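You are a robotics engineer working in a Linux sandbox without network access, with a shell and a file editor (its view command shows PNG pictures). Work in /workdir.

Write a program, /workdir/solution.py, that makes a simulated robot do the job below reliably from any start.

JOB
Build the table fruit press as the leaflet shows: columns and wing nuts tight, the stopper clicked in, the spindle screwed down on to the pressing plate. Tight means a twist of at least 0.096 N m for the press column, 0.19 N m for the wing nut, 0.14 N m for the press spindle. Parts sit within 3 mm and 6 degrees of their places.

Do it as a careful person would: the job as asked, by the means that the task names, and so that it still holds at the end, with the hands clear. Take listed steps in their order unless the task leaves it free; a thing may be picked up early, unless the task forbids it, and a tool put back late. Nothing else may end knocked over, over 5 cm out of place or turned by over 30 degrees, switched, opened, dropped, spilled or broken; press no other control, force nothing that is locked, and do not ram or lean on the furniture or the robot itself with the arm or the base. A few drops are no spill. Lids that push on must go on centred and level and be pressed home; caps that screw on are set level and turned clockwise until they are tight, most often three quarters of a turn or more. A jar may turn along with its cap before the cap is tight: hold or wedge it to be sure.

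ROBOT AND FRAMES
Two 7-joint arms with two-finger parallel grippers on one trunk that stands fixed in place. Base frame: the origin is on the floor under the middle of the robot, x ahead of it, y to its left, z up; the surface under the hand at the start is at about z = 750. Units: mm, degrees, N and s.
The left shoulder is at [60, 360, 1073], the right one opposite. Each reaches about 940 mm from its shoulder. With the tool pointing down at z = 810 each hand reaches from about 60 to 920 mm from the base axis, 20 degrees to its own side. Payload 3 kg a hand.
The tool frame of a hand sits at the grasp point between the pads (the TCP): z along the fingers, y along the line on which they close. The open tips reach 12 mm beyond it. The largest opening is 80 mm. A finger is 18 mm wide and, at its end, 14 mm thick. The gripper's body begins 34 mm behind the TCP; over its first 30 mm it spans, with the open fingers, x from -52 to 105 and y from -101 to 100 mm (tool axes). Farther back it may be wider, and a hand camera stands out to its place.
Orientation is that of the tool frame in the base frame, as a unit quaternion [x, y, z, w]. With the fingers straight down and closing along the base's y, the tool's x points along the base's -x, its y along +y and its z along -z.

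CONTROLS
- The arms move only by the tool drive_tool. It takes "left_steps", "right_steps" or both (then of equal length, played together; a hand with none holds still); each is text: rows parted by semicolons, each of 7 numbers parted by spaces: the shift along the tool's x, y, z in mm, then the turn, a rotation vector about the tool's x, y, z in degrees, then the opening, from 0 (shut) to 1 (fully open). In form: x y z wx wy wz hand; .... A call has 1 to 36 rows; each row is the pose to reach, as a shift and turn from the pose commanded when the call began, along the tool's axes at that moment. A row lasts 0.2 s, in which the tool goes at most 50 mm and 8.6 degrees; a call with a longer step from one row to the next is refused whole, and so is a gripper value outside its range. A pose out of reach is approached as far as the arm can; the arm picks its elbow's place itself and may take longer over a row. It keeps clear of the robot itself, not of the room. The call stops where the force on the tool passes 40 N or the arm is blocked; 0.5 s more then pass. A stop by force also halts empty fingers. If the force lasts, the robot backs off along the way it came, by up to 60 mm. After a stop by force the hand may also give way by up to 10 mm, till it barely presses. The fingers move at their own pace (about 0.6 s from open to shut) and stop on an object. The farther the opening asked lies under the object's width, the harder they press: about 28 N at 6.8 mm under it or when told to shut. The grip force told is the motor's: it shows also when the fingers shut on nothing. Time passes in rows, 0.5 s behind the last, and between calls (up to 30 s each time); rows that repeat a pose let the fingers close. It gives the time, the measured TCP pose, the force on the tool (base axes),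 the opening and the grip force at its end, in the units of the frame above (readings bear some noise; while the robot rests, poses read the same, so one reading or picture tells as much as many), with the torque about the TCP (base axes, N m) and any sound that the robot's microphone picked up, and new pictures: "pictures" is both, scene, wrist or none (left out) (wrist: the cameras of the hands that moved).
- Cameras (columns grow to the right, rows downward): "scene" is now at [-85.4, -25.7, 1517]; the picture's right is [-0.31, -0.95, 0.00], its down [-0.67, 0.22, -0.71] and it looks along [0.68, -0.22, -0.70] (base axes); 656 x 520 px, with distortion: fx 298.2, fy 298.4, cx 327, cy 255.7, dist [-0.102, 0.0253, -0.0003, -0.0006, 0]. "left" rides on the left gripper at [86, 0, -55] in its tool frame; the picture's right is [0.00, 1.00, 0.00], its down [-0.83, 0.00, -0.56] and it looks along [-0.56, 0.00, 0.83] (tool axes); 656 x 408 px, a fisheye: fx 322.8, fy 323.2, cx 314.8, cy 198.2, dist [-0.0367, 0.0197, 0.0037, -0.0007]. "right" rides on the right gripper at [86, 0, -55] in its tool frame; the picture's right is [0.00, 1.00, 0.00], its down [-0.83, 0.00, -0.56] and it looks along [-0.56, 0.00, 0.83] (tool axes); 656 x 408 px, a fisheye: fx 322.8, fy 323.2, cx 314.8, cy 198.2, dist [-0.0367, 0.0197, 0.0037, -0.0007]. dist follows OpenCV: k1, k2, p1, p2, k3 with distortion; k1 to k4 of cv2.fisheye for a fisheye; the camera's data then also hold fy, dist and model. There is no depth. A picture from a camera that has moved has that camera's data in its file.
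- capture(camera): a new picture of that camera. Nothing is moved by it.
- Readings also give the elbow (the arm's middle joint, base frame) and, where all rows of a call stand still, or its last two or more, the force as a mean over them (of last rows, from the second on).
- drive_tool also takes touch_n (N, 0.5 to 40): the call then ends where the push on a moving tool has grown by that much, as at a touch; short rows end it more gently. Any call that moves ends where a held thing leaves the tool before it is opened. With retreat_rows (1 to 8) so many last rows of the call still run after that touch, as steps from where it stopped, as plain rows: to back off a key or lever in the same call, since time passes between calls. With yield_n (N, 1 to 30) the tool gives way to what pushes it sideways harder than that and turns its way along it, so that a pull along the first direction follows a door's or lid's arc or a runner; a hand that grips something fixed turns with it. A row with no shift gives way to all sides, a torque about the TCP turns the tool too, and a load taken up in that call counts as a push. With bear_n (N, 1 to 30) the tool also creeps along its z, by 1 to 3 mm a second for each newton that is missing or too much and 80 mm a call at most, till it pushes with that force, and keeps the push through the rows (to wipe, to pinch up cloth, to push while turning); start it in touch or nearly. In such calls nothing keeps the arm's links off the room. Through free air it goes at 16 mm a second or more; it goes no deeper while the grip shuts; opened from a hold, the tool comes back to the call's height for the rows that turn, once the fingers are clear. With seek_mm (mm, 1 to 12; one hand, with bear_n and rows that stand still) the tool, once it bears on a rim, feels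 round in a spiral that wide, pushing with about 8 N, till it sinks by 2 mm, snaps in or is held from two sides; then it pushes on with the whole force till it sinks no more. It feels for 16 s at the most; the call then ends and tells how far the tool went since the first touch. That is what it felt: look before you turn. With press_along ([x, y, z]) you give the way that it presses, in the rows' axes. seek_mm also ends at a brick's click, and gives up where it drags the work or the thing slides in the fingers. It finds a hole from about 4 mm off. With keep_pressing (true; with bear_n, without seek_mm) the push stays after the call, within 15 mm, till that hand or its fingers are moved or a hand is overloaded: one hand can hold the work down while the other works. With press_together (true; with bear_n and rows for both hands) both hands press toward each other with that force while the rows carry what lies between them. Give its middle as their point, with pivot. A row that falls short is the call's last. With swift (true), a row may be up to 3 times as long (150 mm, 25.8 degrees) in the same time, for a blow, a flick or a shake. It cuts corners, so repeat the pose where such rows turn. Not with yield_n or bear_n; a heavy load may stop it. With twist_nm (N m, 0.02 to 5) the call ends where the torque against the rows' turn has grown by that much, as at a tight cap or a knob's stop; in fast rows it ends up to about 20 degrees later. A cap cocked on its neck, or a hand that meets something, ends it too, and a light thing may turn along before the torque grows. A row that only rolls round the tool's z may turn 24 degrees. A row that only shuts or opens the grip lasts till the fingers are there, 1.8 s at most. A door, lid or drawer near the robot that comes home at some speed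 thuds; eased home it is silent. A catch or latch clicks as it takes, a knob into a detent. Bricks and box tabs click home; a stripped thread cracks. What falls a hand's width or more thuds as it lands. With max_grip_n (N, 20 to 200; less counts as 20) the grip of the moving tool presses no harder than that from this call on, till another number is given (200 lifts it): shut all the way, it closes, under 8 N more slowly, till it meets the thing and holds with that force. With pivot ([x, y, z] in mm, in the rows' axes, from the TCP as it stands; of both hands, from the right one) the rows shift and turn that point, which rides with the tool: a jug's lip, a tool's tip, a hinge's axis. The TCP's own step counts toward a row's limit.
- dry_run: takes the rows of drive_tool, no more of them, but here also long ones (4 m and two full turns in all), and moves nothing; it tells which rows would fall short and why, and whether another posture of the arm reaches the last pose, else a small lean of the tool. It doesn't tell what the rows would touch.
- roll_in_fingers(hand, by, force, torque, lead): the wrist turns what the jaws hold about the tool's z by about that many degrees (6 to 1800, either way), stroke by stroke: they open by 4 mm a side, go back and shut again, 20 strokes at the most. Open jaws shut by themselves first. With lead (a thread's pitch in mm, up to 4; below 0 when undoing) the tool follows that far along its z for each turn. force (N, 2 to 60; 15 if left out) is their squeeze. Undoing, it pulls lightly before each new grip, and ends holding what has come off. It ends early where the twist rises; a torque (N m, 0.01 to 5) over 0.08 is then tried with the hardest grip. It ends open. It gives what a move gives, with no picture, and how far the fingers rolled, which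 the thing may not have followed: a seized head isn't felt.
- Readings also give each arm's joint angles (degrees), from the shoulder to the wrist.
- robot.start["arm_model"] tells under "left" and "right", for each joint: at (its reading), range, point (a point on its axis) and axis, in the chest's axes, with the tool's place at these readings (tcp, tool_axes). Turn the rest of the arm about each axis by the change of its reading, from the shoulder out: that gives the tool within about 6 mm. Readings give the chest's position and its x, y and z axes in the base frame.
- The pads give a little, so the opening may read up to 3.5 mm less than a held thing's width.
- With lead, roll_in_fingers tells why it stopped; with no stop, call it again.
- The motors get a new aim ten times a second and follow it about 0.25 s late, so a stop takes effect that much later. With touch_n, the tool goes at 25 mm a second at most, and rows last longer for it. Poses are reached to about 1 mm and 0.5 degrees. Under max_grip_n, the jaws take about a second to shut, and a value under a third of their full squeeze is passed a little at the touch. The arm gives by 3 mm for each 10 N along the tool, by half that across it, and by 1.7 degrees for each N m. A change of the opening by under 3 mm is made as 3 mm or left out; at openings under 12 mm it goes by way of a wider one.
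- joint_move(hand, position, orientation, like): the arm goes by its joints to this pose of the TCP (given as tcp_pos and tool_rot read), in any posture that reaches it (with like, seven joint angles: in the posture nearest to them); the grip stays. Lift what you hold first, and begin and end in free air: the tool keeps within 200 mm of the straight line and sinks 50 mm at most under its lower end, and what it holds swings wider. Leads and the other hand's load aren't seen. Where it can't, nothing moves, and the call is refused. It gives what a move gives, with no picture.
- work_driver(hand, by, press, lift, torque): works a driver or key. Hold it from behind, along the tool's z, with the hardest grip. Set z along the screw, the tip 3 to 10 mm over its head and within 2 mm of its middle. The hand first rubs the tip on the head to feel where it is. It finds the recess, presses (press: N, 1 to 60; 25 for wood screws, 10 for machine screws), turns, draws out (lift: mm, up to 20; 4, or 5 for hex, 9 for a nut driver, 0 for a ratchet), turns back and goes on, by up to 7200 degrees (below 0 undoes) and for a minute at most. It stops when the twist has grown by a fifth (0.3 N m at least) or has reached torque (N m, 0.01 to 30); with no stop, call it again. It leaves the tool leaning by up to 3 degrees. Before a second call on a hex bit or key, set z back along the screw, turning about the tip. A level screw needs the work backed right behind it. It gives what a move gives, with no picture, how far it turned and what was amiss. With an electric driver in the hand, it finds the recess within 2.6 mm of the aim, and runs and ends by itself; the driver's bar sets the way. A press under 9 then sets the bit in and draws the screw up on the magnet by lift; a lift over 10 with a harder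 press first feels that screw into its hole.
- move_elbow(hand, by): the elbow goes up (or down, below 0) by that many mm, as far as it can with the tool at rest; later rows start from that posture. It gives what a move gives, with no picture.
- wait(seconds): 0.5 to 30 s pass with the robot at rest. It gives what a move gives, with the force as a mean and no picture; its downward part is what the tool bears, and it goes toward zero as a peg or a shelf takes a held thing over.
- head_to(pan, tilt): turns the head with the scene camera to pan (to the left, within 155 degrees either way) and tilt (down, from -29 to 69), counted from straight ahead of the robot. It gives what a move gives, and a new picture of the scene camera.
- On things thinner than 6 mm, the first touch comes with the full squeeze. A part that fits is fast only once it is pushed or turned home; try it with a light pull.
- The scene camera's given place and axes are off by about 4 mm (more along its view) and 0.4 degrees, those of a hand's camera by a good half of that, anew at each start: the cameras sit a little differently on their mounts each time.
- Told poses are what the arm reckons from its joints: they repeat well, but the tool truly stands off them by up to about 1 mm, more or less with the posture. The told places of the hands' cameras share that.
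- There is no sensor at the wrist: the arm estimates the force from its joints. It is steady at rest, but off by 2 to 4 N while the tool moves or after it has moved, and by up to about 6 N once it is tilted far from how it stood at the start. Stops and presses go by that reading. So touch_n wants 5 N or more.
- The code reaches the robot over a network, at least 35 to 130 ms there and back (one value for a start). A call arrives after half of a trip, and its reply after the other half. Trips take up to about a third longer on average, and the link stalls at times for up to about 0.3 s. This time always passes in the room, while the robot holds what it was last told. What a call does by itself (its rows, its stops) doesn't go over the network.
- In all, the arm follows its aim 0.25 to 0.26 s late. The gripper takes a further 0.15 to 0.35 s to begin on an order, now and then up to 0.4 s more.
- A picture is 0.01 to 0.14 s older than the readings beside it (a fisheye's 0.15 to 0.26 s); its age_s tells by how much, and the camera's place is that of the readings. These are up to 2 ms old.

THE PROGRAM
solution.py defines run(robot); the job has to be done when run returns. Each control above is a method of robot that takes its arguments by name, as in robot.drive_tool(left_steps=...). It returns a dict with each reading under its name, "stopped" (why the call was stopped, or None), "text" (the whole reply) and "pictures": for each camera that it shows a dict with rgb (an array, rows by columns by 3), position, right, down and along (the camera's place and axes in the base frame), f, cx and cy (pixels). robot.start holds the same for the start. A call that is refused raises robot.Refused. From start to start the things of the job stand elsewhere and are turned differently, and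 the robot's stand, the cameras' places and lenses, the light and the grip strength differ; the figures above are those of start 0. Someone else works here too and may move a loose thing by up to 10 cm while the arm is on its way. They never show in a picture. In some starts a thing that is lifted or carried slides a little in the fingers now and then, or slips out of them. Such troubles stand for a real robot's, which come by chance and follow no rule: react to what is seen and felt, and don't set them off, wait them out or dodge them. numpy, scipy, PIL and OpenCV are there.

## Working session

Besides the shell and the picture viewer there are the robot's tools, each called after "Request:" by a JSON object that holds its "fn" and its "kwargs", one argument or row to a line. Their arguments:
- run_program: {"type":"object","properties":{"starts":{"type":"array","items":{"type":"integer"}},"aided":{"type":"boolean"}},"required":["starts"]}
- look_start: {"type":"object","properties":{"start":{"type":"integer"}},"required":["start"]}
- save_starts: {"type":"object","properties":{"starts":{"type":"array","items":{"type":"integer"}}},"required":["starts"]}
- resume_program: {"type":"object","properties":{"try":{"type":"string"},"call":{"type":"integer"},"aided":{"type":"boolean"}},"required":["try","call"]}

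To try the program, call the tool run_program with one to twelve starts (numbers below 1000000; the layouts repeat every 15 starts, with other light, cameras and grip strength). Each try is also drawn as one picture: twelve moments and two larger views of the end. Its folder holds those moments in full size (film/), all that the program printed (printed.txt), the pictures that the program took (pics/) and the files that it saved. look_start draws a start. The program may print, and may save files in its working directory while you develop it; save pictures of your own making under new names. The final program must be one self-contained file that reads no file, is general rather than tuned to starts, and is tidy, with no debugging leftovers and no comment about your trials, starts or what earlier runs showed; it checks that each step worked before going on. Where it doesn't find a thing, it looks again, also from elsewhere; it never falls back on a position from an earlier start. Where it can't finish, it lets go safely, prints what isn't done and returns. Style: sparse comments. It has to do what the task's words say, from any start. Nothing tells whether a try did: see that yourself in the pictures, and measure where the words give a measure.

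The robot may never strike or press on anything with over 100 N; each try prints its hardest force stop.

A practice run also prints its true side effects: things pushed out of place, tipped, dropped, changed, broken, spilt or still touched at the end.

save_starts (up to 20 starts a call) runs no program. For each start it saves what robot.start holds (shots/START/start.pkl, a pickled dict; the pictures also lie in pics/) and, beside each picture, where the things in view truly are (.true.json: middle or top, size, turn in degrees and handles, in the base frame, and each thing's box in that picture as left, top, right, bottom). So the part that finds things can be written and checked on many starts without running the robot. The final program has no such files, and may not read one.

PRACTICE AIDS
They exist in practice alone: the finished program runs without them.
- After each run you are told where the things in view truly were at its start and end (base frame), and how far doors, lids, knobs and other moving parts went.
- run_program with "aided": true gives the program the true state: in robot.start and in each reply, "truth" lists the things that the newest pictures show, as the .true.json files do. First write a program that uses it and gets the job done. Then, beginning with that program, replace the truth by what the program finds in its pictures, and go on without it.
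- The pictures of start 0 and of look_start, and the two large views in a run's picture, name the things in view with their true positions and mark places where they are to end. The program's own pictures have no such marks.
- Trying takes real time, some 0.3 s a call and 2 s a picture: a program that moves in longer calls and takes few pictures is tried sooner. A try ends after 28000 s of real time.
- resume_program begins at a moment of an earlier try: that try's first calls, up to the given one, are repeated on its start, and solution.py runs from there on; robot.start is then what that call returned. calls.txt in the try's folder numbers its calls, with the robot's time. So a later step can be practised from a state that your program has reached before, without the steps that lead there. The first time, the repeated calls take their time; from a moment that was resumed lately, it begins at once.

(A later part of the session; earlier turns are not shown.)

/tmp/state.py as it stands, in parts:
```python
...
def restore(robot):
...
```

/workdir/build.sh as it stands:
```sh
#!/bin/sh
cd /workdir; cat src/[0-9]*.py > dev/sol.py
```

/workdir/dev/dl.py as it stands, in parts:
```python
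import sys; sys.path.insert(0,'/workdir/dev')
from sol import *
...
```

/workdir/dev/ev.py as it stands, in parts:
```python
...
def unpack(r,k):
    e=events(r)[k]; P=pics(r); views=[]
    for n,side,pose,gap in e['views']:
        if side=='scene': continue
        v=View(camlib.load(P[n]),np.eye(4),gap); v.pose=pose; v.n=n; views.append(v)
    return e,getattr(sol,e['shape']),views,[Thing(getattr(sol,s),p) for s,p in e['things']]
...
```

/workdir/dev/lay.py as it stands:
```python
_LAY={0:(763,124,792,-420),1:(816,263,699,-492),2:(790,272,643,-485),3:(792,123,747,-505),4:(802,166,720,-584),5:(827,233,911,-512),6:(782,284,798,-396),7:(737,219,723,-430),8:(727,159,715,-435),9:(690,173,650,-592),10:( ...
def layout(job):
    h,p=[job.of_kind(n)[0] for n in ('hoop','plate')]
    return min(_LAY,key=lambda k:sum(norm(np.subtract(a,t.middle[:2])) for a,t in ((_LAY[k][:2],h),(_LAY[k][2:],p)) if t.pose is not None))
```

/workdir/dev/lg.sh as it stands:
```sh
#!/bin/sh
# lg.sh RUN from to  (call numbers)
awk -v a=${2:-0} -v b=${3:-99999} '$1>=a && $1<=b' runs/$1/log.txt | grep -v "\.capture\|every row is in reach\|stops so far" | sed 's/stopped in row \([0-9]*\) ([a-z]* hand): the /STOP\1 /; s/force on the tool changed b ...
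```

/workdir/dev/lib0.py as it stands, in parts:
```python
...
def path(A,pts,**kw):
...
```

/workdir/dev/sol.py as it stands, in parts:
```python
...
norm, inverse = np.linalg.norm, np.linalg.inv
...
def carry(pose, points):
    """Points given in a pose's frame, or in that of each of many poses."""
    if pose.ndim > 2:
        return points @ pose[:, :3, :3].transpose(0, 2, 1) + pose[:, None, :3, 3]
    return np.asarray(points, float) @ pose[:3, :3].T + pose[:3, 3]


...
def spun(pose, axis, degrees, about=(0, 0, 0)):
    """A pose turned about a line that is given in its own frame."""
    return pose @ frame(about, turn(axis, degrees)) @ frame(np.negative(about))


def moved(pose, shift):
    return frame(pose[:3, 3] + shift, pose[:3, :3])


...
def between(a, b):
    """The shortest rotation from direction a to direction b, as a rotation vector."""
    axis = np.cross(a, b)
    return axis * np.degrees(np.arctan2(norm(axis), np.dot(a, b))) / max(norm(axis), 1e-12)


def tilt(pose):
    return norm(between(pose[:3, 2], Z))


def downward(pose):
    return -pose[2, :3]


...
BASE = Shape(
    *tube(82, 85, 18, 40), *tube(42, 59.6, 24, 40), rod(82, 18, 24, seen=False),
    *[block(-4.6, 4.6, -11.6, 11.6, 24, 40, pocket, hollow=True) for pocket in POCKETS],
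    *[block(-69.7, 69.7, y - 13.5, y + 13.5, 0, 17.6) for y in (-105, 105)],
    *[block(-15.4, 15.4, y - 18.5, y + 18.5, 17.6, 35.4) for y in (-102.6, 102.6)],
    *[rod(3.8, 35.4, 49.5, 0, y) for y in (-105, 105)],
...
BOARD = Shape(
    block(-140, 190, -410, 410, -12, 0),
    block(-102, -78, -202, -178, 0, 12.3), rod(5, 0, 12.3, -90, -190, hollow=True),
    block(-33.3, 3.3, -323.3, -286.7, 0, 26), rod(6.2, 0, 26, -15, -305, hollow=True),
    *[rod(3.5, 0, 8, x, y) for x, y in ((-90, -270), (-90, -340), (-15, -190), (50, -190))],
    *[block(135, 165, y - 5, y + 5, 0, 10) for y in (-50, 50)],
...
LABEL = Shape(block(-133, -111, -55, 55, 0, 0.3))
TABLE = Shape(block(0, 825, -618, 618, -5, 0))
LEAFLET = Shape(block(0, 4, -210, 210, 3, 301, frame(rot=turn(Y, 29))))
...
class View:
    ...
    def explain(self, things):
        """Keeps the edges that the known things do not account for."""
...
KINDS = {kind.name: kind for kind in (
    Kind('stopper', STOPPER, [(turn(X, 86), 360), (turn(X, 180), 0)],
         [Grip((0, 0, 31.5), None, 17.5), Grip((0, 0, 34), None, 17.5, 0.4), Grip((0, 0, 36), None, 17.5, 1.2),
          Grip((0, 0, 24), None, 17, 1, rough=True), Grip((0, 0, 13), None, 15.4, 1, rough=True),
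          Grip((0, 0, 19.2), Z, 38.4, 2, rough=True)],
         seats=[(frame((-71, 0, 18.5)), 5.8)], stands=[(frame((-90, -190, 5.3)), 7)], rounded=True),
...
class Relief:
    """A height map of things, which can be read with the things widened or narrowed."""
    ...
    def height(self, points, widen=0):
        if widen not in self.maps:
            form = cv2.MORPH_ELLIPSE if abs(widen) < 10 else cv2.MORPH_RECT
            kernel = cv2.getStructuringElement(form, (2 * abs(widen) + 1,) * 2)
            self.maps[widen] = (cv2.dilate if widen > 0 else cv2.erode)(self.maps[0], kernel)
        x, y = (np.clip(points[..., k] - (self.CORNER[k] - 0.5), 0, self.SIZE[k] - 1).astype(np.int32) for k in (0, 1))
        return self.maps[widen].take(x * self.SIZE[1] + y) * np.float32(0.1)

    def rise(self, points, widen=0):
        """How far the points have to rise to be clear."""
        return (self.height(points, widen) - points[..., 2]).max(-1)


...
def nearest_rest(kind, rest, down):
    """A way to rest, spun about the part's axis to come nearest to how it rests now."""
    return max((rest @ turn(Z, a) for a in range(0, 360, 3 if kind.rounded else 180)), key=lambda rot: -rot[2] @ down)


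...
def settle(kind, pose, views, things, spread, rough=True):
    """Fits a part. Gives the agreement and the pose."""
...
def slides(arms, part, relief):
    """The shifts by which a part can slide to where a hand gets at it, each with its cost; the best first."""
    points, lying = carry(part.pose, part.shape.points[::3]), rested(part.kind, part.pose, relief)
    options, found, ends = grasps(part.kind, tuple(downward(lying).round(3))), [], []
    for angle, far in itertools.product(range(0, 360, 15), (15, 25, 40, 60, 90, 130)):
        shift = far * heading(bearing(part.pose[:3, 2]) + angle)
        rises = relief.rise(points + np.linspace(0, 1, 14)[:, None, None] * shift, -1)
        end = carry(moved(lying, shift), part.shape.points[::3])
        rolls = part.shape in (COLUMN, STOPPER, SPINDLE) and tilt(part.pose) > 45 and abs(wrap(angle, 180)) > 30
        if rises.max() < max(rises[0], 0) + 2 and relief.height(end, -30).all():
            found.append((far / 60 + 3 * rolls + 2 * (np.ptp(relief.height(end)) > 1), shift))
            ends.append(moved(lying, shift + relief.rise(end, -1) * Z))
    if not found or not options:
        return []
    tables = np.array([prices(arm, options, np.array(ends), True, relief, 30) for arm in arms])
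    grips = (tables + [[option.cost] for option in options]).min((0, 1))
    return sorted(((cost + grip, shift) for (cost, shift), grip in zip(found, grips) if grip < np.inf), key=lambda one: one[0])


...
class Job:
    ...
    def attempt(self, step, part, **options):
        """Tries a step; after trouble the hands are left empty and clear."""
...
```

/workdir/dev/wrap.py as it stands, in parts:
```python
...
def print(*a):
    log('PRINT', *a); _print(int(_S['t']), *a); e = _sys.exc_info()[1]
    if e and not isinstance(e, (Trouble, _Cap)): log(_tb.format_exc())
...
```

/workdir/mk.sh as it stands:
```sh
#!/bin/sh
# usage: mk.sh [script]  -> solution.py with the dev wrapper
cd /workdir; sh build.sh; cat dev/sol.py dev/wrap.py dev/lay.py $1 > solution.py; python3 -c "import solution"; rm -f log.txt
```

```bash
cd /workdir; cat > /tmp/ed.py <<'EOF'
import sys; sys.path.insert(0,'/workdir/dev')
from ed import *
sub(P,'''        if rises.max() < max(rises[0], 0) + 2 and relief.height(end, -30).all():
            found.append((far / 60 + 3 * rolls + 2 * (np.ptp(relief.height(end)) > 1), shift))''','''        if rises.max() < max(rises[0], 0) + 2 and relief.height(end, -6).all():
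            uneven, by_edge = np.ptp(relief.height(end)) > 1, not relief.height(end, -60).all()
            found.append((far / 60 + 3 * rolls + 2 * uneven + 6 * by_edge, shift))''')
EOF
python3 /tmp/ed.py; sh build.sh; W=190 sh dev/lg.sh 026_start313 355 395; ls runs/026_start313; sed -n 362,372p runs/026_start313/calls.txt | cut -c1-150
```

```text
 355 460.4 LEG right c0.8 [601.5 177.1 846.6] L7 Y90 -> seat[719.3 18.8 866.5] L7 Y126 grip[0 -0.4 81 ] w8.4 short0
 355 460.4 > pick slat
 357 464.8 .r travel/go n18 [601.1 174.4 882.3] L8 Y90 g20.5 F [1 -1 -2] T-0.08 q [51, 48, -11, 75, 17, 52, -55] 
 358 464.8 EV82 fit:pick SLAT 0.00 [601.7 178.2 765.6] t0.9 y-1 d[0.2 0.8 0 ] r[-0.9 -0.1 -1.1] 
 358 464.8 still True
 359 465.7 .r pick/lower_round n1 [601.9 176.7 871.5] L6 Y89 g20.5 F [0 0 1] T-0.11 q [52, 50, -11, 74, 16, 52, -53] 
 360 467.4 .r lower_round/feel n6 [601.2 179.3 845.7] L7 Y89 g20.5 F [0 -1 0] T0.06 q [51, 52, -10, 73, 16, 50, -53] 
 361 468.8 .r pick/shut n2 [601.3 179.2 845.7] L7 Y89 g8.5 F [1 -2 0] T0.08 q [51, 52, -10, 73, 16, 50, -53] 
 362 469.7 .r transfer/pick n2 [601.3 179.3 869.8] L6 Y89 g8.5 F [2 -1 -1] T-0.09 q [51, 50, -10, 73, 16, 52, -53] 
 362 469.7 > put
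 364 471.2 .r travel/go n15 [601.6 179.2 1026.6] L7 Y89 g0.0 F [1 0 -0] T-0.05 q [52, 41, -13, 66, 14, 69, -50] STOP5 held thing left the tool; the commanded pose is now the measured one thu
 364 471.2 PRINT slat: it left the fingers
 365 472.6 .r free_hand/fingers n2 [601.5 179.1 1026.5] L6 Y89 g14.0 F [0 0 0] T0.00 q [52, 41, -13, 66, 14, 69, -50] 
 366 474.0 .r free_hand/back_off n4 [601.1 175.2 1061.9] L6 Y89 g14.0 F [1 -1 -0] T0.00 q [51, 39, -12, 63, 13, 73, -50] 
 366 474.0 > advance slat
 366 474.0 > find slat
 368 476.0 .r travel/go n7 [601.8 152.3 904.5] L0 Y90 g80.0 F [1 0 1] T0.06 q [53, 46, -13, 74, 11, 60, -52] 
 371 479.2 .r travel/go n12 [575.9 185.9 905 ] L0 Y-15 g80.0 F [0 0 0] T0.01 q [66, 51, -29, 71, 25, 63, 50] 
 372 479.2 EV83 close_in SLAT 0.45 [576.8 199.6 766.5] t90.1 y-175 
 374 484.9 .r park/go n17 [381.4 -540.3 1100.8] L0 Y0 g80.0 F [1 0 -0] T-0.02 q [38, -60, -51, 142, -43, 86, 9] 
 376 488.1 .l travel/go n13 [581.6 267.1 876.4] L0 Y-105 g80.0 F [1 0 -0] T-0.01 q [-13, 16, 23, 131, -11, 34, -87] 
 379 490.0 .l travel/go n6 [602.1 241.5 876.7] L0 Y-180 g80.0 F [0 1 -0] T-0.02 q [-24, 22, 36, 125, -21, 37, -152] 
 380 490.0 EV84 close_in SLAT 0.46 [577.5 199.4 765.9] t90.0 y-23 
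 380 490.0 > plan slat
 380 490.0 > clear_round slat
 380 490.0 PRINT slat: no hand gets at it
 381 502.3 .l free_hand/fingers n2 [602.1 241.5 876.7] L0 Y-180 g80.0 F [0 1 -0] T-0.03 q [-24, 22, 36, 125, -21, 37, -152] 
 382 503.6 .l free_hand/back_off n4 [601.5 241.7 911.8] L0 Y-180 g80.0 F [-1 1 0] T-0.07 q [-27, 18, 39, 125, -17, 41, -155] 
 382 503.6 > advance slat
 382 503.6 > find slat
 384 505.3 .l travel/go n5 [601.5 241.5 876.6] L0 Y-180 g80.0 F [-1 1 1] T-0.02 q [-24, 22, 36, 125, -21, 38, -152] 
 387 507.6 .l travel/go n8 [568.3 267.7 876.6] L0 Y-75 g80.0 F [1 1 1] T-0.05 q [-11, 14, 20, 134, -9, 33, -58] 
 388 507.6 EV85 close_in SLAT 0.43 [577.1 198.2 765.9] t90.0 y-67 
 388 507.6 > plan slat
 388 507.6 > clear_round slat
 388 507.6 PRINT slat: no hand gets at it
 389 518.5 .l free_hand/fingers n2 [568.4 267.7 876.5] L0 Y-75 g80.0 F [1 1 1] T-0.05 q [-11, 14, 20, 134, -9, 33, -58] 
 390 519.8 .l free_hand/back_off n4 [569 266.9 911.4] L0 Y-75 g80.0 F [2 0 2] T-0.10 q [-11, 9, 21, 133, -5, 37, -60] 
 390 519.8 > advance slat
 390 519.8 > find slat
 392 521.5 .l travel/go n5 [569.4 266 875.7] L0 Y-75 g80.0 F [2 0 2] T-0.06 q [-10, 14, 20, 133, -9, 33, -58] 
 395 523.8 .l travel/go n8 [553.2 226.8 876.1] L0 Y30 g80.0 F [0 -1 1] T-0.13 q [7, 12, 7, 135, -3, 32, 47] 
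calls.txt
events.pkl
film
film.png
log.txt
pics
printed.txt
solution.py
362 469.7 s drive_tool
363 469.8 s dry_run
364 471.2 s drive_tool
365 472.6 s drive_tool
366 474.0 s drive_tool
367 474.1 s dry_run
368 476.0 s drive_tool
369 476.1 s capture
370 476.2 s dry_run
371 479.2 s drive_tool
372 479.2 s capture
```

```bash
cd /workdir; grep -n "EV1[01][0-9] \|LEG\|PRINT" runs/026_start305/log.txt | sed -n '1,80p' | grep -i "nut\|PRINT" | cut -c1-220; cat dev/ev.py
```

```text
804: 474  642.4 EV106 close_in NUT 0.36 [ 602.7 -480.6  760.7] t0.0 y155  
812: 478  647.0 EV107 fit:pick NUT 0.00 [ 602.8 -480.6  760.7] t0.0 y154 d[ 0.1 -0.  -0. ] r[ 0.  -0.  -0.5] 
822: 485  656.1 EV108 see_load NUT 0.09 [ 730.7 -264.   934.5] t0.1 y-120 d[0. 0. 0.] r[0. 0. 0.] 
874: 531  759.7 EV110 inspect NUT 0.39 [ 730.1 -263.4  912.8] t0.4 y-136 d[-0.  -0.3  0.6] r[ 0.4 -0.  31.2] 
885: 537  765.0 EV111 close_in NUT 0.30 [ 582.6 -379.2  756.9] t80.1 y-94  
893: 541  790.8 EV112 fit:pick NUT 0.00 [ 582.5 -378.9  756.9] t80.1 y-94 d[-0.1  0.3  0. ] r[ 0.   0.  -0.3] 
900: 546  799.4 PRINT nut: it left the fingers
911: 554  806.8 EV113 close_in NUT 0.29 [ 584.9 -376.9  756.9] t82.5 y-94  
918: 560  833.5 EV114 close_in NUT 0.33 [ 585.9 -377.3  757. ] t90.0 y-95  
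926: 564  867.6 EV115 fit:pick NUT 0.00 [ 585.9 -377.4  757. ] t90.0 y-95 d[ 0. -0.  0.] r[ 0.   0.  -0.1] 
933: 569  881.6 PRINT nut: it left the fingers
944: 577  889.0 EV116 close_in NUT 0.17 [ 681.3 -236.7  790.6] t137.7 y136  
951: 583  913.7 EV117 close_in NUT 0.13 [ 700.1 -234.2  794.7] t132.8 y-2  
990: 621  974.8 EV118 find NUT 0.18 [1070.2 -275.4  772.5] t139.1 y32  
991: 621  974.8 EV119 close_in NUT 0.00 None  
1056: 677 1101.4 PRINT nut: it is not to be found
1194: 801 1386.1 PRINT nut: it is not to be found
1315: 907 1611.3 PRINT nut: it is not to be found
1359: 946 1700.6 PRINT time cap
"""python3 dev/ev.py RUN EV[:r] ...  -> /tmp/ev.png ; red = start pose, cyan = result"""
import sys,pickle,re,os
sys.path.insert(0,'/workdir/dev')
from dl import *
def folder(r): return glob.glob('/workdir/runs/%s'%r)[0]
def pics(r):
    d=folder(r); caps=[int(l.split()[0]) for l in open(d+'/log.txt') if ' .capture ' in l or ' head_to' in l]
    fs=sorted(f for f in glob.glob(d+'/pics/*.png') if not os.path.basename(f).startswith('000_'))
    fs.sort(key=lambda f:int(os.path.basename(f).split('_')[0]))
    return dict(zip(caps,fs))
def events(r): return pickle.load(open(folder(r)+'/events.pkl','rb'))
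def unpack(r,k):
    e=events(r)[k]; P=pics(r); views=[]
    for n,side,pose,gap in e['views']:
        if side=='scene': continue
        v=View(camlib.load(P[n]),np.eye(4),gap); v.pose=pose; v.n=n; views.append(v)
    return e,getattr(sol,e['shape']),views,[Thing(getattr(sol,s),p) for s,p in e['things']]
def tile(v,shape,poses,things,at,r,size=330):
    rp=r*323/norm(at-v.eye); s=size/2/rp; o=v.project(np.array(at,float))-rp
    im=cv2.warpAffine(np.float32(v.rgb),np.float32([[s,0,-o[0]*s],[0,s,-o[1]*s]]),(size,size),flags=cv2.INTER_CUBIC)
    im=np.ascontiguousarray((255*np.clip(im/255,0,1)**.8).astype(np.uint8))
    for pose,col in poses:
        if pose is None: continue
        b=v.blockers(things,carry(pose,shape.middle),shape.radius)
        Pp,T,L=v.outline(shape,pose,b)
        for p,q in zip(v.project(Pp-T*.4),v.project(Pp+T*.4)):
            cv2.line(im,tuple(((p-o)*s*16).astype(int)),tuple(((q-o)*s*16).astype(int)),col,1,cv2.LINE_AA,4)
    return im
def save(ims,cols=4,f='/tmp/ev.png'):
    h=max(i.shape[0] for i in ims); w=max(i.shape[1] for i in ims); rows=-(-len(ims)//cols); out=np.zeros((rows*h,min(cols,len(ims))*w,3),np.uint8)
    for k,i in enumerate(ims): out[k//cols*h:k//cols*h+i.shape[0],k%cols*w:k%cols*w+i.shape[1]]=i
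    cv2.imwrite(f,out[...,::-1])
if __name__=='__main__':
    ims=[]; run=None
    for a in sys.argv[1:]:
        if '_' in a: run=a; continue
        k,*r=a.split(':'); e,shape,views,things=unpack(run,int(k)); p=e['p1'] if e['p1'] is not None else e['p0']
        at=carry(p,shape.middle)
        for v in sorted([v for v in views if v.inside(v.project(at))],key=lambda v:norm(v.eye-at))[:int(r[1]) if len(r)>1 else 3]:
            im=tile(v,shape,[(e['p0'],(255,0,0)),(e['p1'],(0,255,255))],things,at,float(r[0]) if r and r[0] else shape.radius*1.3+14)
            cv2.putText(im,'%s EV%s n%d %.2f'%(run[-7:],k,v.n,e['score']),(3,14),0,.45,(0,255,0),1); ims.append(im)
    save(ims)
```

```bash
cd /workdir/dev; python3 mkres.py 026_start313 83 > /tmp/state.py; cat > /tmp/exp.py <<'EOF'
def script(robot):
    j,part=restore(robot)
    for k in range(5):
        if not part.done: j.attempt(j.advance,part)
    print('done',part.done)
EOF
cd ..; sh mk.sh "/tmp/state.py /tmp/exp.py"; cd dev; python3 ev.py 026_start305 111 113 114 && echo ok
```

```text
ok
```

Request:
{"fn": "resume_program", "kwargs": {
  "try": "026_start313",
  "call": 366
}}

```text
start 313: the program ran to its end; ended at 639 s after 118 calls; force stops 0; side effects: none; picture: runs/027_start313/film.png
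truly, at the start (base frame, mm): basket slat middle [602.0, 362.0, 808.0], turned 0.0 degrees; basket slat middle [602.0, 316.0, 808.0], turned 0.0 degrees; basket slat middle [602.0, 270.0, 808.0], turned 0.0 degrees; basket slat middle [602.0, 224.0, 808.0], turned 0.0 degrees; basket slat middle [602.0, 178.0, 808.0], turned 0.0 degrees; basket slat middle [658.0, 362.0, 808.0], turned 0.0 degrees; basket slat middle [658.0, 316.0, 808.0], turned 0.0 degrees; basket slat middle [658.0, 270.0, 808.0], turned 0.0 degrees; basket slat middle [658.0, 224.0, 808.0], turned 0.0 degrees; basket slat middle [658.0, 178.0, 808.0], turned 0.0 degrees; basket hoop middle [838.0, 385.0, 768.0], turned -88.0 degrees; pressing plate middle [658.0, -410.0, 811.0], turned 10.0 degrees; cross bar middle [830.0, -10.0, 783.0], turned -90.0 degrees; drain stopper middle [516.0, 66.0, 758.0], turned 159.0 degrees; press column middle [665.0, -200.0, 825.0], turned -90.0 degrees; press column middle [730.0, -200.0, 825.0], turned -90.0 degrees
truly, at the end (base frame, mm): basket slat middle [729.0, -11.0, 828.0], turned 0.0 degrees; basket slat middle [639.0, -39.0, 828.0], turned 36.0 degrees; basket slat middle [695.0, 37.0, 828.0], turned 72.0 degrees; basket slat middle [664.0, 37.0, 828.0], turned -72.0 degrees; basket slat middle [720.0, 19.0, 828.0], turned 36.0 degrees; basket slat middle [630.0, -10.0, 828.0], turned 0.0 degrees; basket slat middle [720.0, -39.0, 828.0], turned -36.0 degrees; basket slat middle [639.0, 19.0, 828.0], turned 144.0 degrees; basket slat middle [664.0, -58.0, 828.0], turned -108.0 degrees; basket slat middle [695.0, -58.0, 828.0], turned -72.0 degrees; basket hoop middle [839.0, 385.0, 768.0], turned -88.0 degrees; pressing plate middle [658.0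, -410.0, 811.0], turned 10.0 degrees; cross bar middle [830.0, -10.0, 783.0], turned -90.0 degrees; drain stopper middle [609.0, -10.0, 799.0], turned -142.0 degrees; press column middle [679.0, -115.0, 862.0], turned -75.0 degrees; press column middle [680.0, 95.0, 862.0], turned -75.0 degrees
639 done True
```

View /tmp/ev.png

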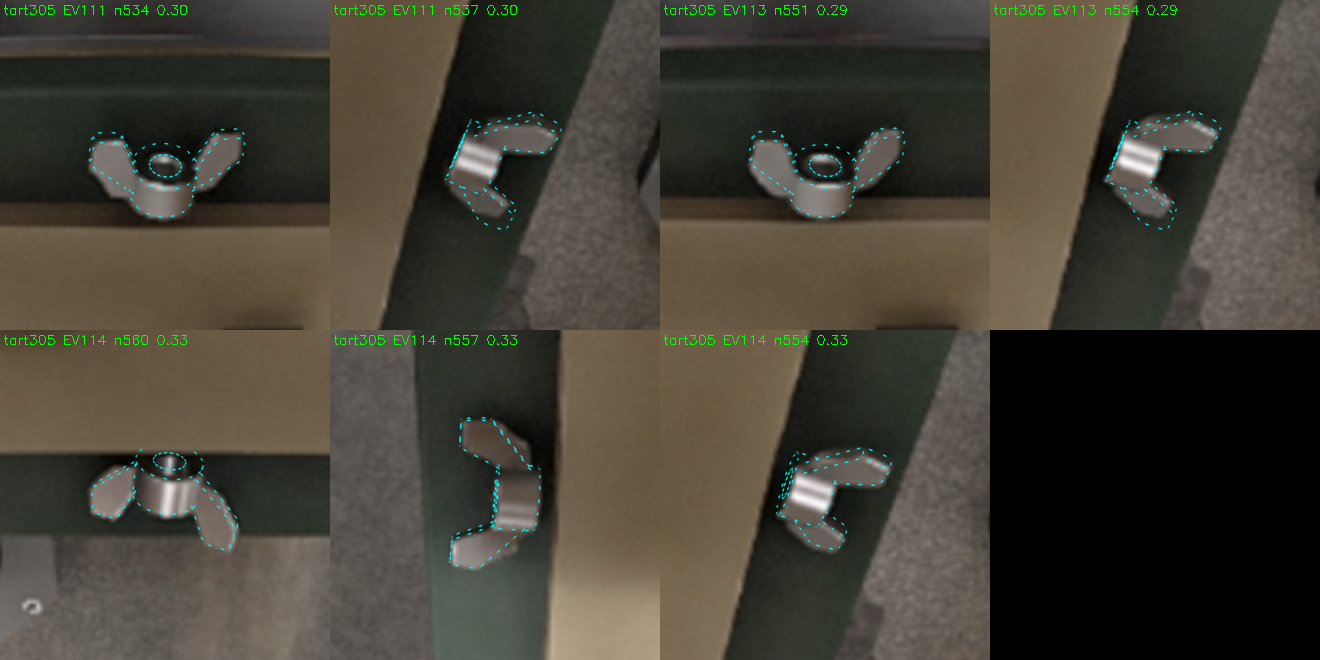

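```bash
cd /workdir; W=200 sh dev/lg.sh 027_start313 0 60 | head -80
```

```text
 0 0.0 > advance slat
 0 0.0 > find slat
 2 476.2 .r travel/go n7 [575.5 215.2 875.9] L0 Y90 g80.0 F [1 0 0] T0.02 q [55, 55, -12, 62, 11, 62, -46] 
 5 478.5 .r travel/go n8 [549.5 248.9 877 ] L0 Y-15 g80.0 F [1 0 0] T-0.05 q [66, 60, -27, 57, 26, 67, 56] 
 6 478.5 EV0 close_in SLAT 0.65 [577.6 199.6 765.9] t90.0 y-130 
 6 478.5 > plan slat
 6 478.5 > clear_round slat
 8 497.0 .r park/go n19 [378.7 -539.1 1102.1] L0 Y0 g80.0 F [0 -1 0] T-0.08 q [39, -63, -52, 142, -44, 88, 11] 
 10 500.4 .l travel/go n14 [575.4 242.3 817.3] L0 Y-15 g0.0 F [-1 0 1] T-0.03 q [-22, 27, 33, 130, -30, 29, 19] 
 11 501.4 .l clear_round/drag n2 [575.8 241.1 790.5] L0 Y-15 g0.0 F [1 1 -0] T-0.05 q [-19, 31, 29, 128, -33, 27, 21] 
 12 503.0 .l drag/feel n6 [576.1 242.1 783.3] L0 Y-15 g0.0 F [1 1 1] T-0.03 q [-19, 32, 28, 128, -34, 26, 22] STOP5 touch
 13 505.4 .l drag/bear n9 [554.7 253 783.3] L0 Y-15 g0.0 F [3 -2 7] T0.03 q [-20, 29, 28, 132, -34, 24, 22] 
 14 506.1 .l clear_round/drag n1 [553.4 253.3 787.9] L0 Y-15 g0.0 F [0 0 0] T-0.03 q [-21, 28, 29, 133, -33, 25, 21] 
 15 507.5 .l drag/back_off n4 [554 253.2 823.4] L0 Y-15 g0.0 F [0 1 1] T0.06 q [-24, 23, 34, 134, -28, 28, 17] 
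 15 507.5 real 413 cpu 14 MB 183
 15 507.5 > advance slat
 15 507.5 > find slat
 17 509.1 .l travel/go n5 [526.8 261 873.6] L0 Y-15 g79.5 F [0 1 -1] T-0.02 q [-32, 11, 42, 141, -15, 30, 7] 
 20 511.4 .l travel/go n8 [567 276.4 874.8] L0 Y-120 g79.5 F [0 -2 1] T-0.14 q [-49, 24, 57, 132, -34, 38, -86] 
 21 511.4 EV1 close_in SLAT 0.55 [562.8 205.9 765.9] t89.5 y120 
 21 511.4 > plan slat
 21 511.4 > clear_round slat
 23 526.5 .l travel/go n8 [560.5 248.1 816.6] L0 Y-60 g0.0 F [0 2 1] T0.03 q [-28, 27, 37, 132, -33, 29, -23] 
 24 527.5 .l clear_round/drag n2 [561.1 248.7 790.4] L0 Y-60 g0.0 F [1 0 2] T-0.16 q [-25, 31, 34, 131, -38, 27, -20] 
 25 529.1 .l drag/feel n6 [561 248.7 783.3] L0 Y-60 g0.0 F [1 0 2] T-0.05 q [-25, 32, 33, 130, -39, 27, -19] STOP5 touch
 26 531.0 .l drag/bear n7 [554.4 235.5 783.4] L0 Y-60 g0.0 F [2 2 4] T-0.04 q [-23, 31, 32, 131, -39, 26, -17] 
 27 531.8 .l clear_round/drag n1 [553.7 235.1 789.7] L0 Y-60 g0.0 F [1 0 1] T-0.09 q [-24, 30, 33, 132, -38, 27, -18] 
 28 533.1 .l drag/back_off n4 [554.1 235 824.8] L0 Y-60 g0.0 F [0 0 1] T-0.07 q [-28, 25, 38, 133, -33, 30, -22] 
 28 533.1 real 442 cpu 27 MB 188
 28 533.1 > advance slat
 28 533.1 > find slat
 30 534.8 .l travel/go n5 [540.3 257.4 875.3] L0 Y-60 g80.0 F [0 1 2] T0.03 q [-37, 15, 47, 138, -21, 32, -33] 
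 33 537.1 .l travel/go n8 [579.9 241.2 875.7] L0 Y-165 g80.0 F [1 0 1] T0.00 q [-48, 31, 60, 128, -42, 43, -123] 
 34 537.1 EV2 close_in SLAT 0.47 [559.4 197.9 766.2] t89.7 y173 
 34 537.1 > plan slat
 35 537.1 LEG left c19.6 R [556.5 273.8 775.6] L2 Y-88 -> spot[732.4 268.3 774.9] L0 Y-90 grip[-9 0 76] w22.6 short6
 35 537.1 > pick slat
 37 542.3 .l travel/go n9 [557.2 273.5 809.6] L2 Y-88 g30.0 F [1 0 0] T-0.15 q [-34, 29, 40, 132, -37, 31, -51] 
 38 542.3 EV3 fit:pick SLAT 0.00 [559.2 197.8 766.2] t89.7 y173 d[-0.2 -0.2 0 ] r[0 0 -0.1] 
 38 542.3 still True
 39 543.2 .l pick/lower_round n1 [557.6 273.3 799.5] L2 Y-88 g30.0 F [0 -1 2] T-0.10 q [-32, 30, 38, 132, -39, 30, -50] 
 40 544.9 .l lower_round/feel n6 [556.6 273.6 775.7] L2 Y-88 g30.0 F [1 0 1] T-0.08 q [-30, 33, 35, 131, -42, 28, -48] 
 41 545.9 .l lower_round/feel n3 [556.6 273.7 775 ] L2 Y-88 g30.0 F [1 -1 1] T-0.04 q [-30, 33, 35, 131, -42, 28, -48] STOP2 touch
 42 546.7 .l pick/lower_round n1 [556.6 273.7 775 ] L2 Y-88 g30.0 F [1 -1 1] T-0.05 q [-30, 33, 35, 131, -42, 28, -48] 
 43 550.6 .l pick/shut n14 [556.6 273.6 775.1] L2 Y-88 g22.2 F [1 -1 1] T-0.04 q [-30, 33, 35, 131, -42, 28, -48] 
 44 551.6 .l transfer/pick n2 [556 273.6 799.1] L2 Y-88 g22.2 F [0 0 1] T-0.09 q [-33, 30, 38, 132, -38, 30, -51] 
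 44 551.6 > put
 46 555.0 .l travel/go n14 [732.5 268.3 784.3] L0 Y-90 g22.2 F [2 0 0] T-0.07 q [-22, 53, 34, 93, -38, 46, -60] 
 47 555.0 EV4 see_load SLAT 0.09 [732.3 192.4 775.9] t90.1 y-142 d[0 0 0] r[0 0 0] 
 47 555.0 > enter
 48 556.1 .l put/enter n1 [732.7 268.2 780.2] L0 Y-90 g22.2 F [1 0 0] T-0.06 q [-21, 53, 34, 92, -38, 46, -60] 
 49 557.3 .l enter/feel n5 [732.5 267.9 775.4] L0 Y-90 g22.2 F [1 0 0] T-0.09 q [-21, 53, 34, 92, -38, 45, -60] STOP3 touch
 49 557.3 < enter True left 1.1
 50 558.6 .l let_go/fingers n2 [732.5 268 775.4] L0 Y-90 g29.2 F [1 0 0] T-0.09 q [-21, 53, 34, 92, -38, 45, -60] 
 51 560.0 .l let_go/back_off n4 [732.4 268.1 810.2] L0 Y-90 g29.2 F [0 -1 3] T-0.09 q [-22, 50, 35, 94, -36, 48, -61] 
 51 560.0 real 470 cpu 30 MB 190
 51 560.0 > advance slat
 51 560.0 > find slat
 53 562.1 .l travel/go n5 [733.2 260.5 877.1] L0 Y-90 g80.0 F [0 0 2] T0.03 q [-24, 43, 38, 94, -32, 53, -62] 
 56 564.4 .l travel/go n8 [707.1 227.3 877.6] L0 Y15 g80.0 F [1 1 2] T-0.19 q [-7, 34, 21, 101, -16, 47, 36] 
 57 564.4 EV5 close_in SLAT 0.67 [732 191.8 765.9] t90.0 y144 
 57 564.4 > plan slat
 58 564.4 LEG left c12.6 R [731.9 269.3 777.5] L30 Y90 -> stand[613.1 223.5 843.1] L60 Y-180 grip[-11.6 0 77.5] w22.6 short9
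 58 564.4 > pick slat
 60 569.6 .l travel/go n12 [731.6 286.8 807.1] L30 Y90 g34.8 F [1 2 2] T-0.09 q [-18, 46, 22, 96, 20, 42, 72] 
```

```bash
cd /workdir/dev; cat > t51.py <<'EOF'
"""scores of level and annealed fits at an event"""
from ev import *
run=sys.argv[1]
for k in map(int,sys.argv[2:]):
    e,shape,views,things=unpack(run,k); kind=[v for v in KINDS.values() if v.shape is shape][0]; pose=e['p1']
    for v in views: v.explain(things)
    fixed=[t for t in things if t.shape in (BASE,BOARD,LABEL,TABLE,LEAFLET)]; ground=Relief(fixed)
    print(k,'was',round(e['score'],2),'t%.1f'%tilt(pose),downward(pose).round(2))
    for rest,_ in kind.rests:
        r=nearest_rest(kind,rest,downward(pose)); a=norm(between(-r[2],downward(pose)))
        if a>45: continue
        p=spun(pose,between(-r[2],downward(pose)),1,shape.middle); p=moved(p,ground.rise(carry(p,shape.points),-2)*Z)
        s,q=settle(kind,p,views,things,(4,4,.01,.01,.01,10)); print('   rest',(-r[2]).round(2),'off %.0f'%a,'%.3f'%s,q[:3,3].round(1),'ptp',np.ptp(ground.height(carry(q,shape.points))))
        s,q=settle(kind,q,views,things,(2,2,2,3,3,3),False); print('      freed %.3f'%s,q[:3,3].round(1),downward(q).round(2))
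EOF
python3 t51.py 026_start305 111 113 114; sed -n 885,935p ../runs/026_start305/log.txt | cut -c1-200
```

```text
111 was 0.3 t80.1 [-0.17 -0.97 -0.17]
   rest [-0.   -0.83  0.56] off 45 0.079 [ 580.6 -380.3  761.5] ptp 0.0
      freed 0.082 [ 580.5 -380.1  761.4] [-0.01 -0.83  0.56]
   rest [ 0.33 -0.95 -0.  ] off 31 0.173 [ 583.3 -378.6  757. ] ptp 0.0
      freed 0.176 [ 583.2 -378.6  757.1] [ 0.32 -0.95 -0.01]
   rest [-0.33 -0.95 -0.  ] off 13 0.242 [ 583.8 -379.4  757. ] ptp 0.0
      freed 0.264 [ 583.8 -379.6  757.8] [-0.3  -0.95  0.01]
113 was 0.29 t82.5 [-0.18 -0.97 -0.13]
   rest [-0.   -0.83  0.56] off 43 0.155 [ 584.9 -376.9  761.5] ptp 0.0
      freed 0.165 [ 584.9 -377.   762.2] [ 0.02 -0.83  0.56]
   rest [ 0.33 -0.95 -0.  ] off 30 0.167 [ 585.  -376.6  757. ] ptp 0.0
      freed 0.178 [ 585.1 -376.6  756.7] [ 0.32 -0.95 -0.  ]
   rest [-0.33 -0.95 -0.  ] off 11 0.283 [ 585.8 -377.5  757. ] ptp 0.0
      freed 0.276 [ 585.7 -377.6  757.2] [-0.32 -0.95  0.  ]
114 was 0.33 t90.0 [-0.33 -0.95  0.  ]
   rest [-0.   -0.83  0.56] off 38 0.097 [ 585.5 -377.3  761.5] ptp 0.0
      freed 0.091 [ 585.5 -377.3  761.5] [-0.   -0.83  0.55]
   rest [ 0.33 -0.95 -0.  ] off 38 0.158 [ 585.4 -377.6  757. ] ptp 0.0
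      freed 0.163 [ 585.5 -377.5  757.4] [ 0.32 -0.95  0.  ]
   rest [-0.33 -0.95 -0.  ] off 0 0.325 [ 585.9 -377.3  757. ] ptp 0.0
      freed 0.330 [ 585.9 -377.3  757.2] [-0.31 -0.95  0.01]
 537  765.0 EV111 close_in NUT 0.30 [ 582.6 -379.2  756.9] t80.1 y-94  
 537  765.0 > plan nut
 538  765.0   .dry right every row is in reach
 538  765.0 LEG right c8.1 R [ 567.3 -377.6  764.2] L20 Y-4 -> spot[ 641.7 -547.2  779.3] L48 Y-129 grip[ 0.8  4.5 16.3] w38.4 short2
 538  765.0 > pick nut
 539  765.0   .dry right every row is in reach
 540  790.8   .r travel/go n11 [ 555.9 -377.2  796.8] L20 Y-4 g50.6 F [-0.  1.  2.] T0.07 q [0, 24, 0, 147, 7, -11, -3]   
 541  790.8   .capture right
 541  790.8 EV112 fit:pick NUT 0.00 [ 582.5 -378.9  756.9] t80.1 y-94 d[-0.1  0.3  0. ] r[ 0.   0.  -0.3] 
 541  790.8 still True
 542  791.8   .r pick/lower_round n1 [ 559.5 -376.4  787. ] L20 Y-4 g50.6 F [-1.  1.  0.] T0.08 q [0, 26, 0, 146, 7, -12, -3]   
 543  794.0   .r lower_round/feel n6 [ 566.5 -377.2  764.8] L20 Y-4 g50.6 F [-3.  1.  0.] T0.00 q [0, 30, 0, 143, 7, -14, -3] stopped in row 6 (right hand): the force on the tool changed by as much as
 544  794.8   .r pick/lower_round n1 [ 566.5 -377.3  765.4] L20 Y-4 g50.6 F [-3.  1. -1.] T0.02 q [0, 30, 0, 143, 7, -14, -3]   
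 545  797.9   .r pick/shut n17 [ 567.3 -377.7  768.2] L20 Y-5 g37.8 F [ 0.  1. -2.] T-0.18 q [-1, 30, 0, 143, 7, -14, -3] stopped in row 11 (right hand): the held thing left the tool; the commanded po
 546  799.4   .r transfer/pick n2 [ 567.5 -378.1  791.9] L20 Y-5 g0.0 F [-2.  1. -1.] T-0.27 q [0, 25, 0, 145, 7, -11, -3]   
 546  799.4 PRINT nut: it left the fingers
 547  800.9   .r free_hand/fingers n2 [ 567.5 -378.1  791.9] L20 Y-5 g14.1 F [-2.  1. -1.] T-0.28 q [0, 25, 0, 145, 7, -11, -3]   
 548  802.3   .r free_hand/back_off n4 [ 555.6 -376.6  824.8] L20 Y-5 g14.1 F [-3.  2.  1.] T-0.17 q [1, 18, -1, 148, 8, -8, -3]   
 548  802.3 > advance nut
 548  802.3 > find nut
 549  802.3   .dry right every row is in reach
 550  804.3   .r travel/go n6 [ 546.5 -378.8  873.9] L0 Y0 g80.0 F [-0. -0.  0.] T0.02 q [9, 9, -11, 140, 3, 30, -5]   
 551  804.3   .capture right
 552  804.3   .dry right every row is in reach
 553  806.8   .r travel/go n8 [ 579.5 -403.9  873.9] L0 Y105 g80.0 F [-2.  2.  1.] T0.09 q [-6, 14, 1, 133, 0, 32, -109]   
 554  806.8   .capture right
 554  806.8 EV113 close_in NUT 0.29 [ 584.9 -376.9  756.9] t82.5 y-94  
 555  806.8   .dry right every row is in reach
 556  829.2   .r travel/go n15 [ 574.7 -349.3  868.9] L0 Y-90 g80.0 F [-2.  1.  1.] T0.18 q [26, 15, -24, 134, 11, 32, 83]   
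 557  829.2   .capture right
 558  829.2   .dry right every row is in reach
 559  833.5   .r travel/go n17 [ 601.5 -375.9  868.3] L0 Y180 g80.0 F [-2.  2.  1.] T0.03 q [-19, 18, 17, 129, -9, 33, -175]   
 560  833.5   .capture right
 560  833.5 EV114 close_in NUT 0.33 [ 585.9 -377.3  757. ] t90.0 y-95  
 560  833.5 > plan nut
 561  833.5   .dry right every row is in reach
 561  833.5 LEG right c11.6 R [ 573.3 -381.2  770.5] L22 Y-13 -> spot[ 631.8 -548.6  780.5] L44 Y-145 grip[ 9.2 11.2 12.1] w27.5 short9
 561  833.5 > pick nut
 562  833.5   .dry right every row is in reach
 563  867.6   .r travel/go n15 [ 560.  -378.6  803. ] L22 Y-13 g40.0 F [-2.  2.  1.] T-0.15 q [10, 24, -7, 147, 11, -13, 4]   
 564  867.6   .capture right
 564  867.6 EV115 fit:pick NUT 0.00 [ 585.9 -377.4  757. ] t90.0 y-95 d[ 0. -0.  0.] r[ 0.   0.  -0.1] 
 564  867.6 still True
 565  868.7   .r pick/lower_round n1 [ 564.1 -379.6  792.7] L22 Y-13 g40.0 F [-3.  2.  0.] T0.01 q [8, 26, -7, 146, 11, -14, 4]   
 566  870.8   .r lower_round/feel n6 [ 573.3 -380.8  771.2] L23 Y-13 g40.0 F [-1.  2.  1.] T-0.04 q [8, 31, -6, 143, 10, -15, 5] stopped in row 6 (right hand): the force on the tool changed by as much
 567  871.6   .r pick/lower_round n1 [ 573.3 -380.8  772.4] L23 Y-13 g40.0 F [-1.  1.  1.] T-0.05 q [8, 30, -6, 143, 11, -15, 5]   
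 568  880.4   .r pick/shut n17 [ 572.3 -379.7  771.9] L22 Y-13 g33.3 F [-2.  1. -1.] T-0.03 q [7, 30, -6, 143, 10, -15, 4] stopped in row 15 (right hand): the force on the tool passed its limit at 40 
 569  881.6   .r transfer/pick n2 [ 572.  -379.6  796.2] L22 Y-13 g0.0 F [-3.  2. -0.] T-0.33 q [9, 26, -8, 144, 11, -12, 4] stopped in row 2 (right hand): the held thing left the tool; the commanded 
 569  881.6 PRINT nut: it left the fingers
 570  883.0   .r free_hand/fingers n2 [ 572.  -379.7  796.3] L22 Y-13 g14.1 F [-3.  2. -0.] T-0.34 q [9, 26, -8, 144, 11, -12, 4]  thud 
 571  884.6   .r free_hand/back_off n4 [ 558.9 -376.6  828.7] L22 Y-13 g14.1 F [-2.  2.  2.] T-0.07 q [15, 19, -12, 148, 12, -9, 3]   
```

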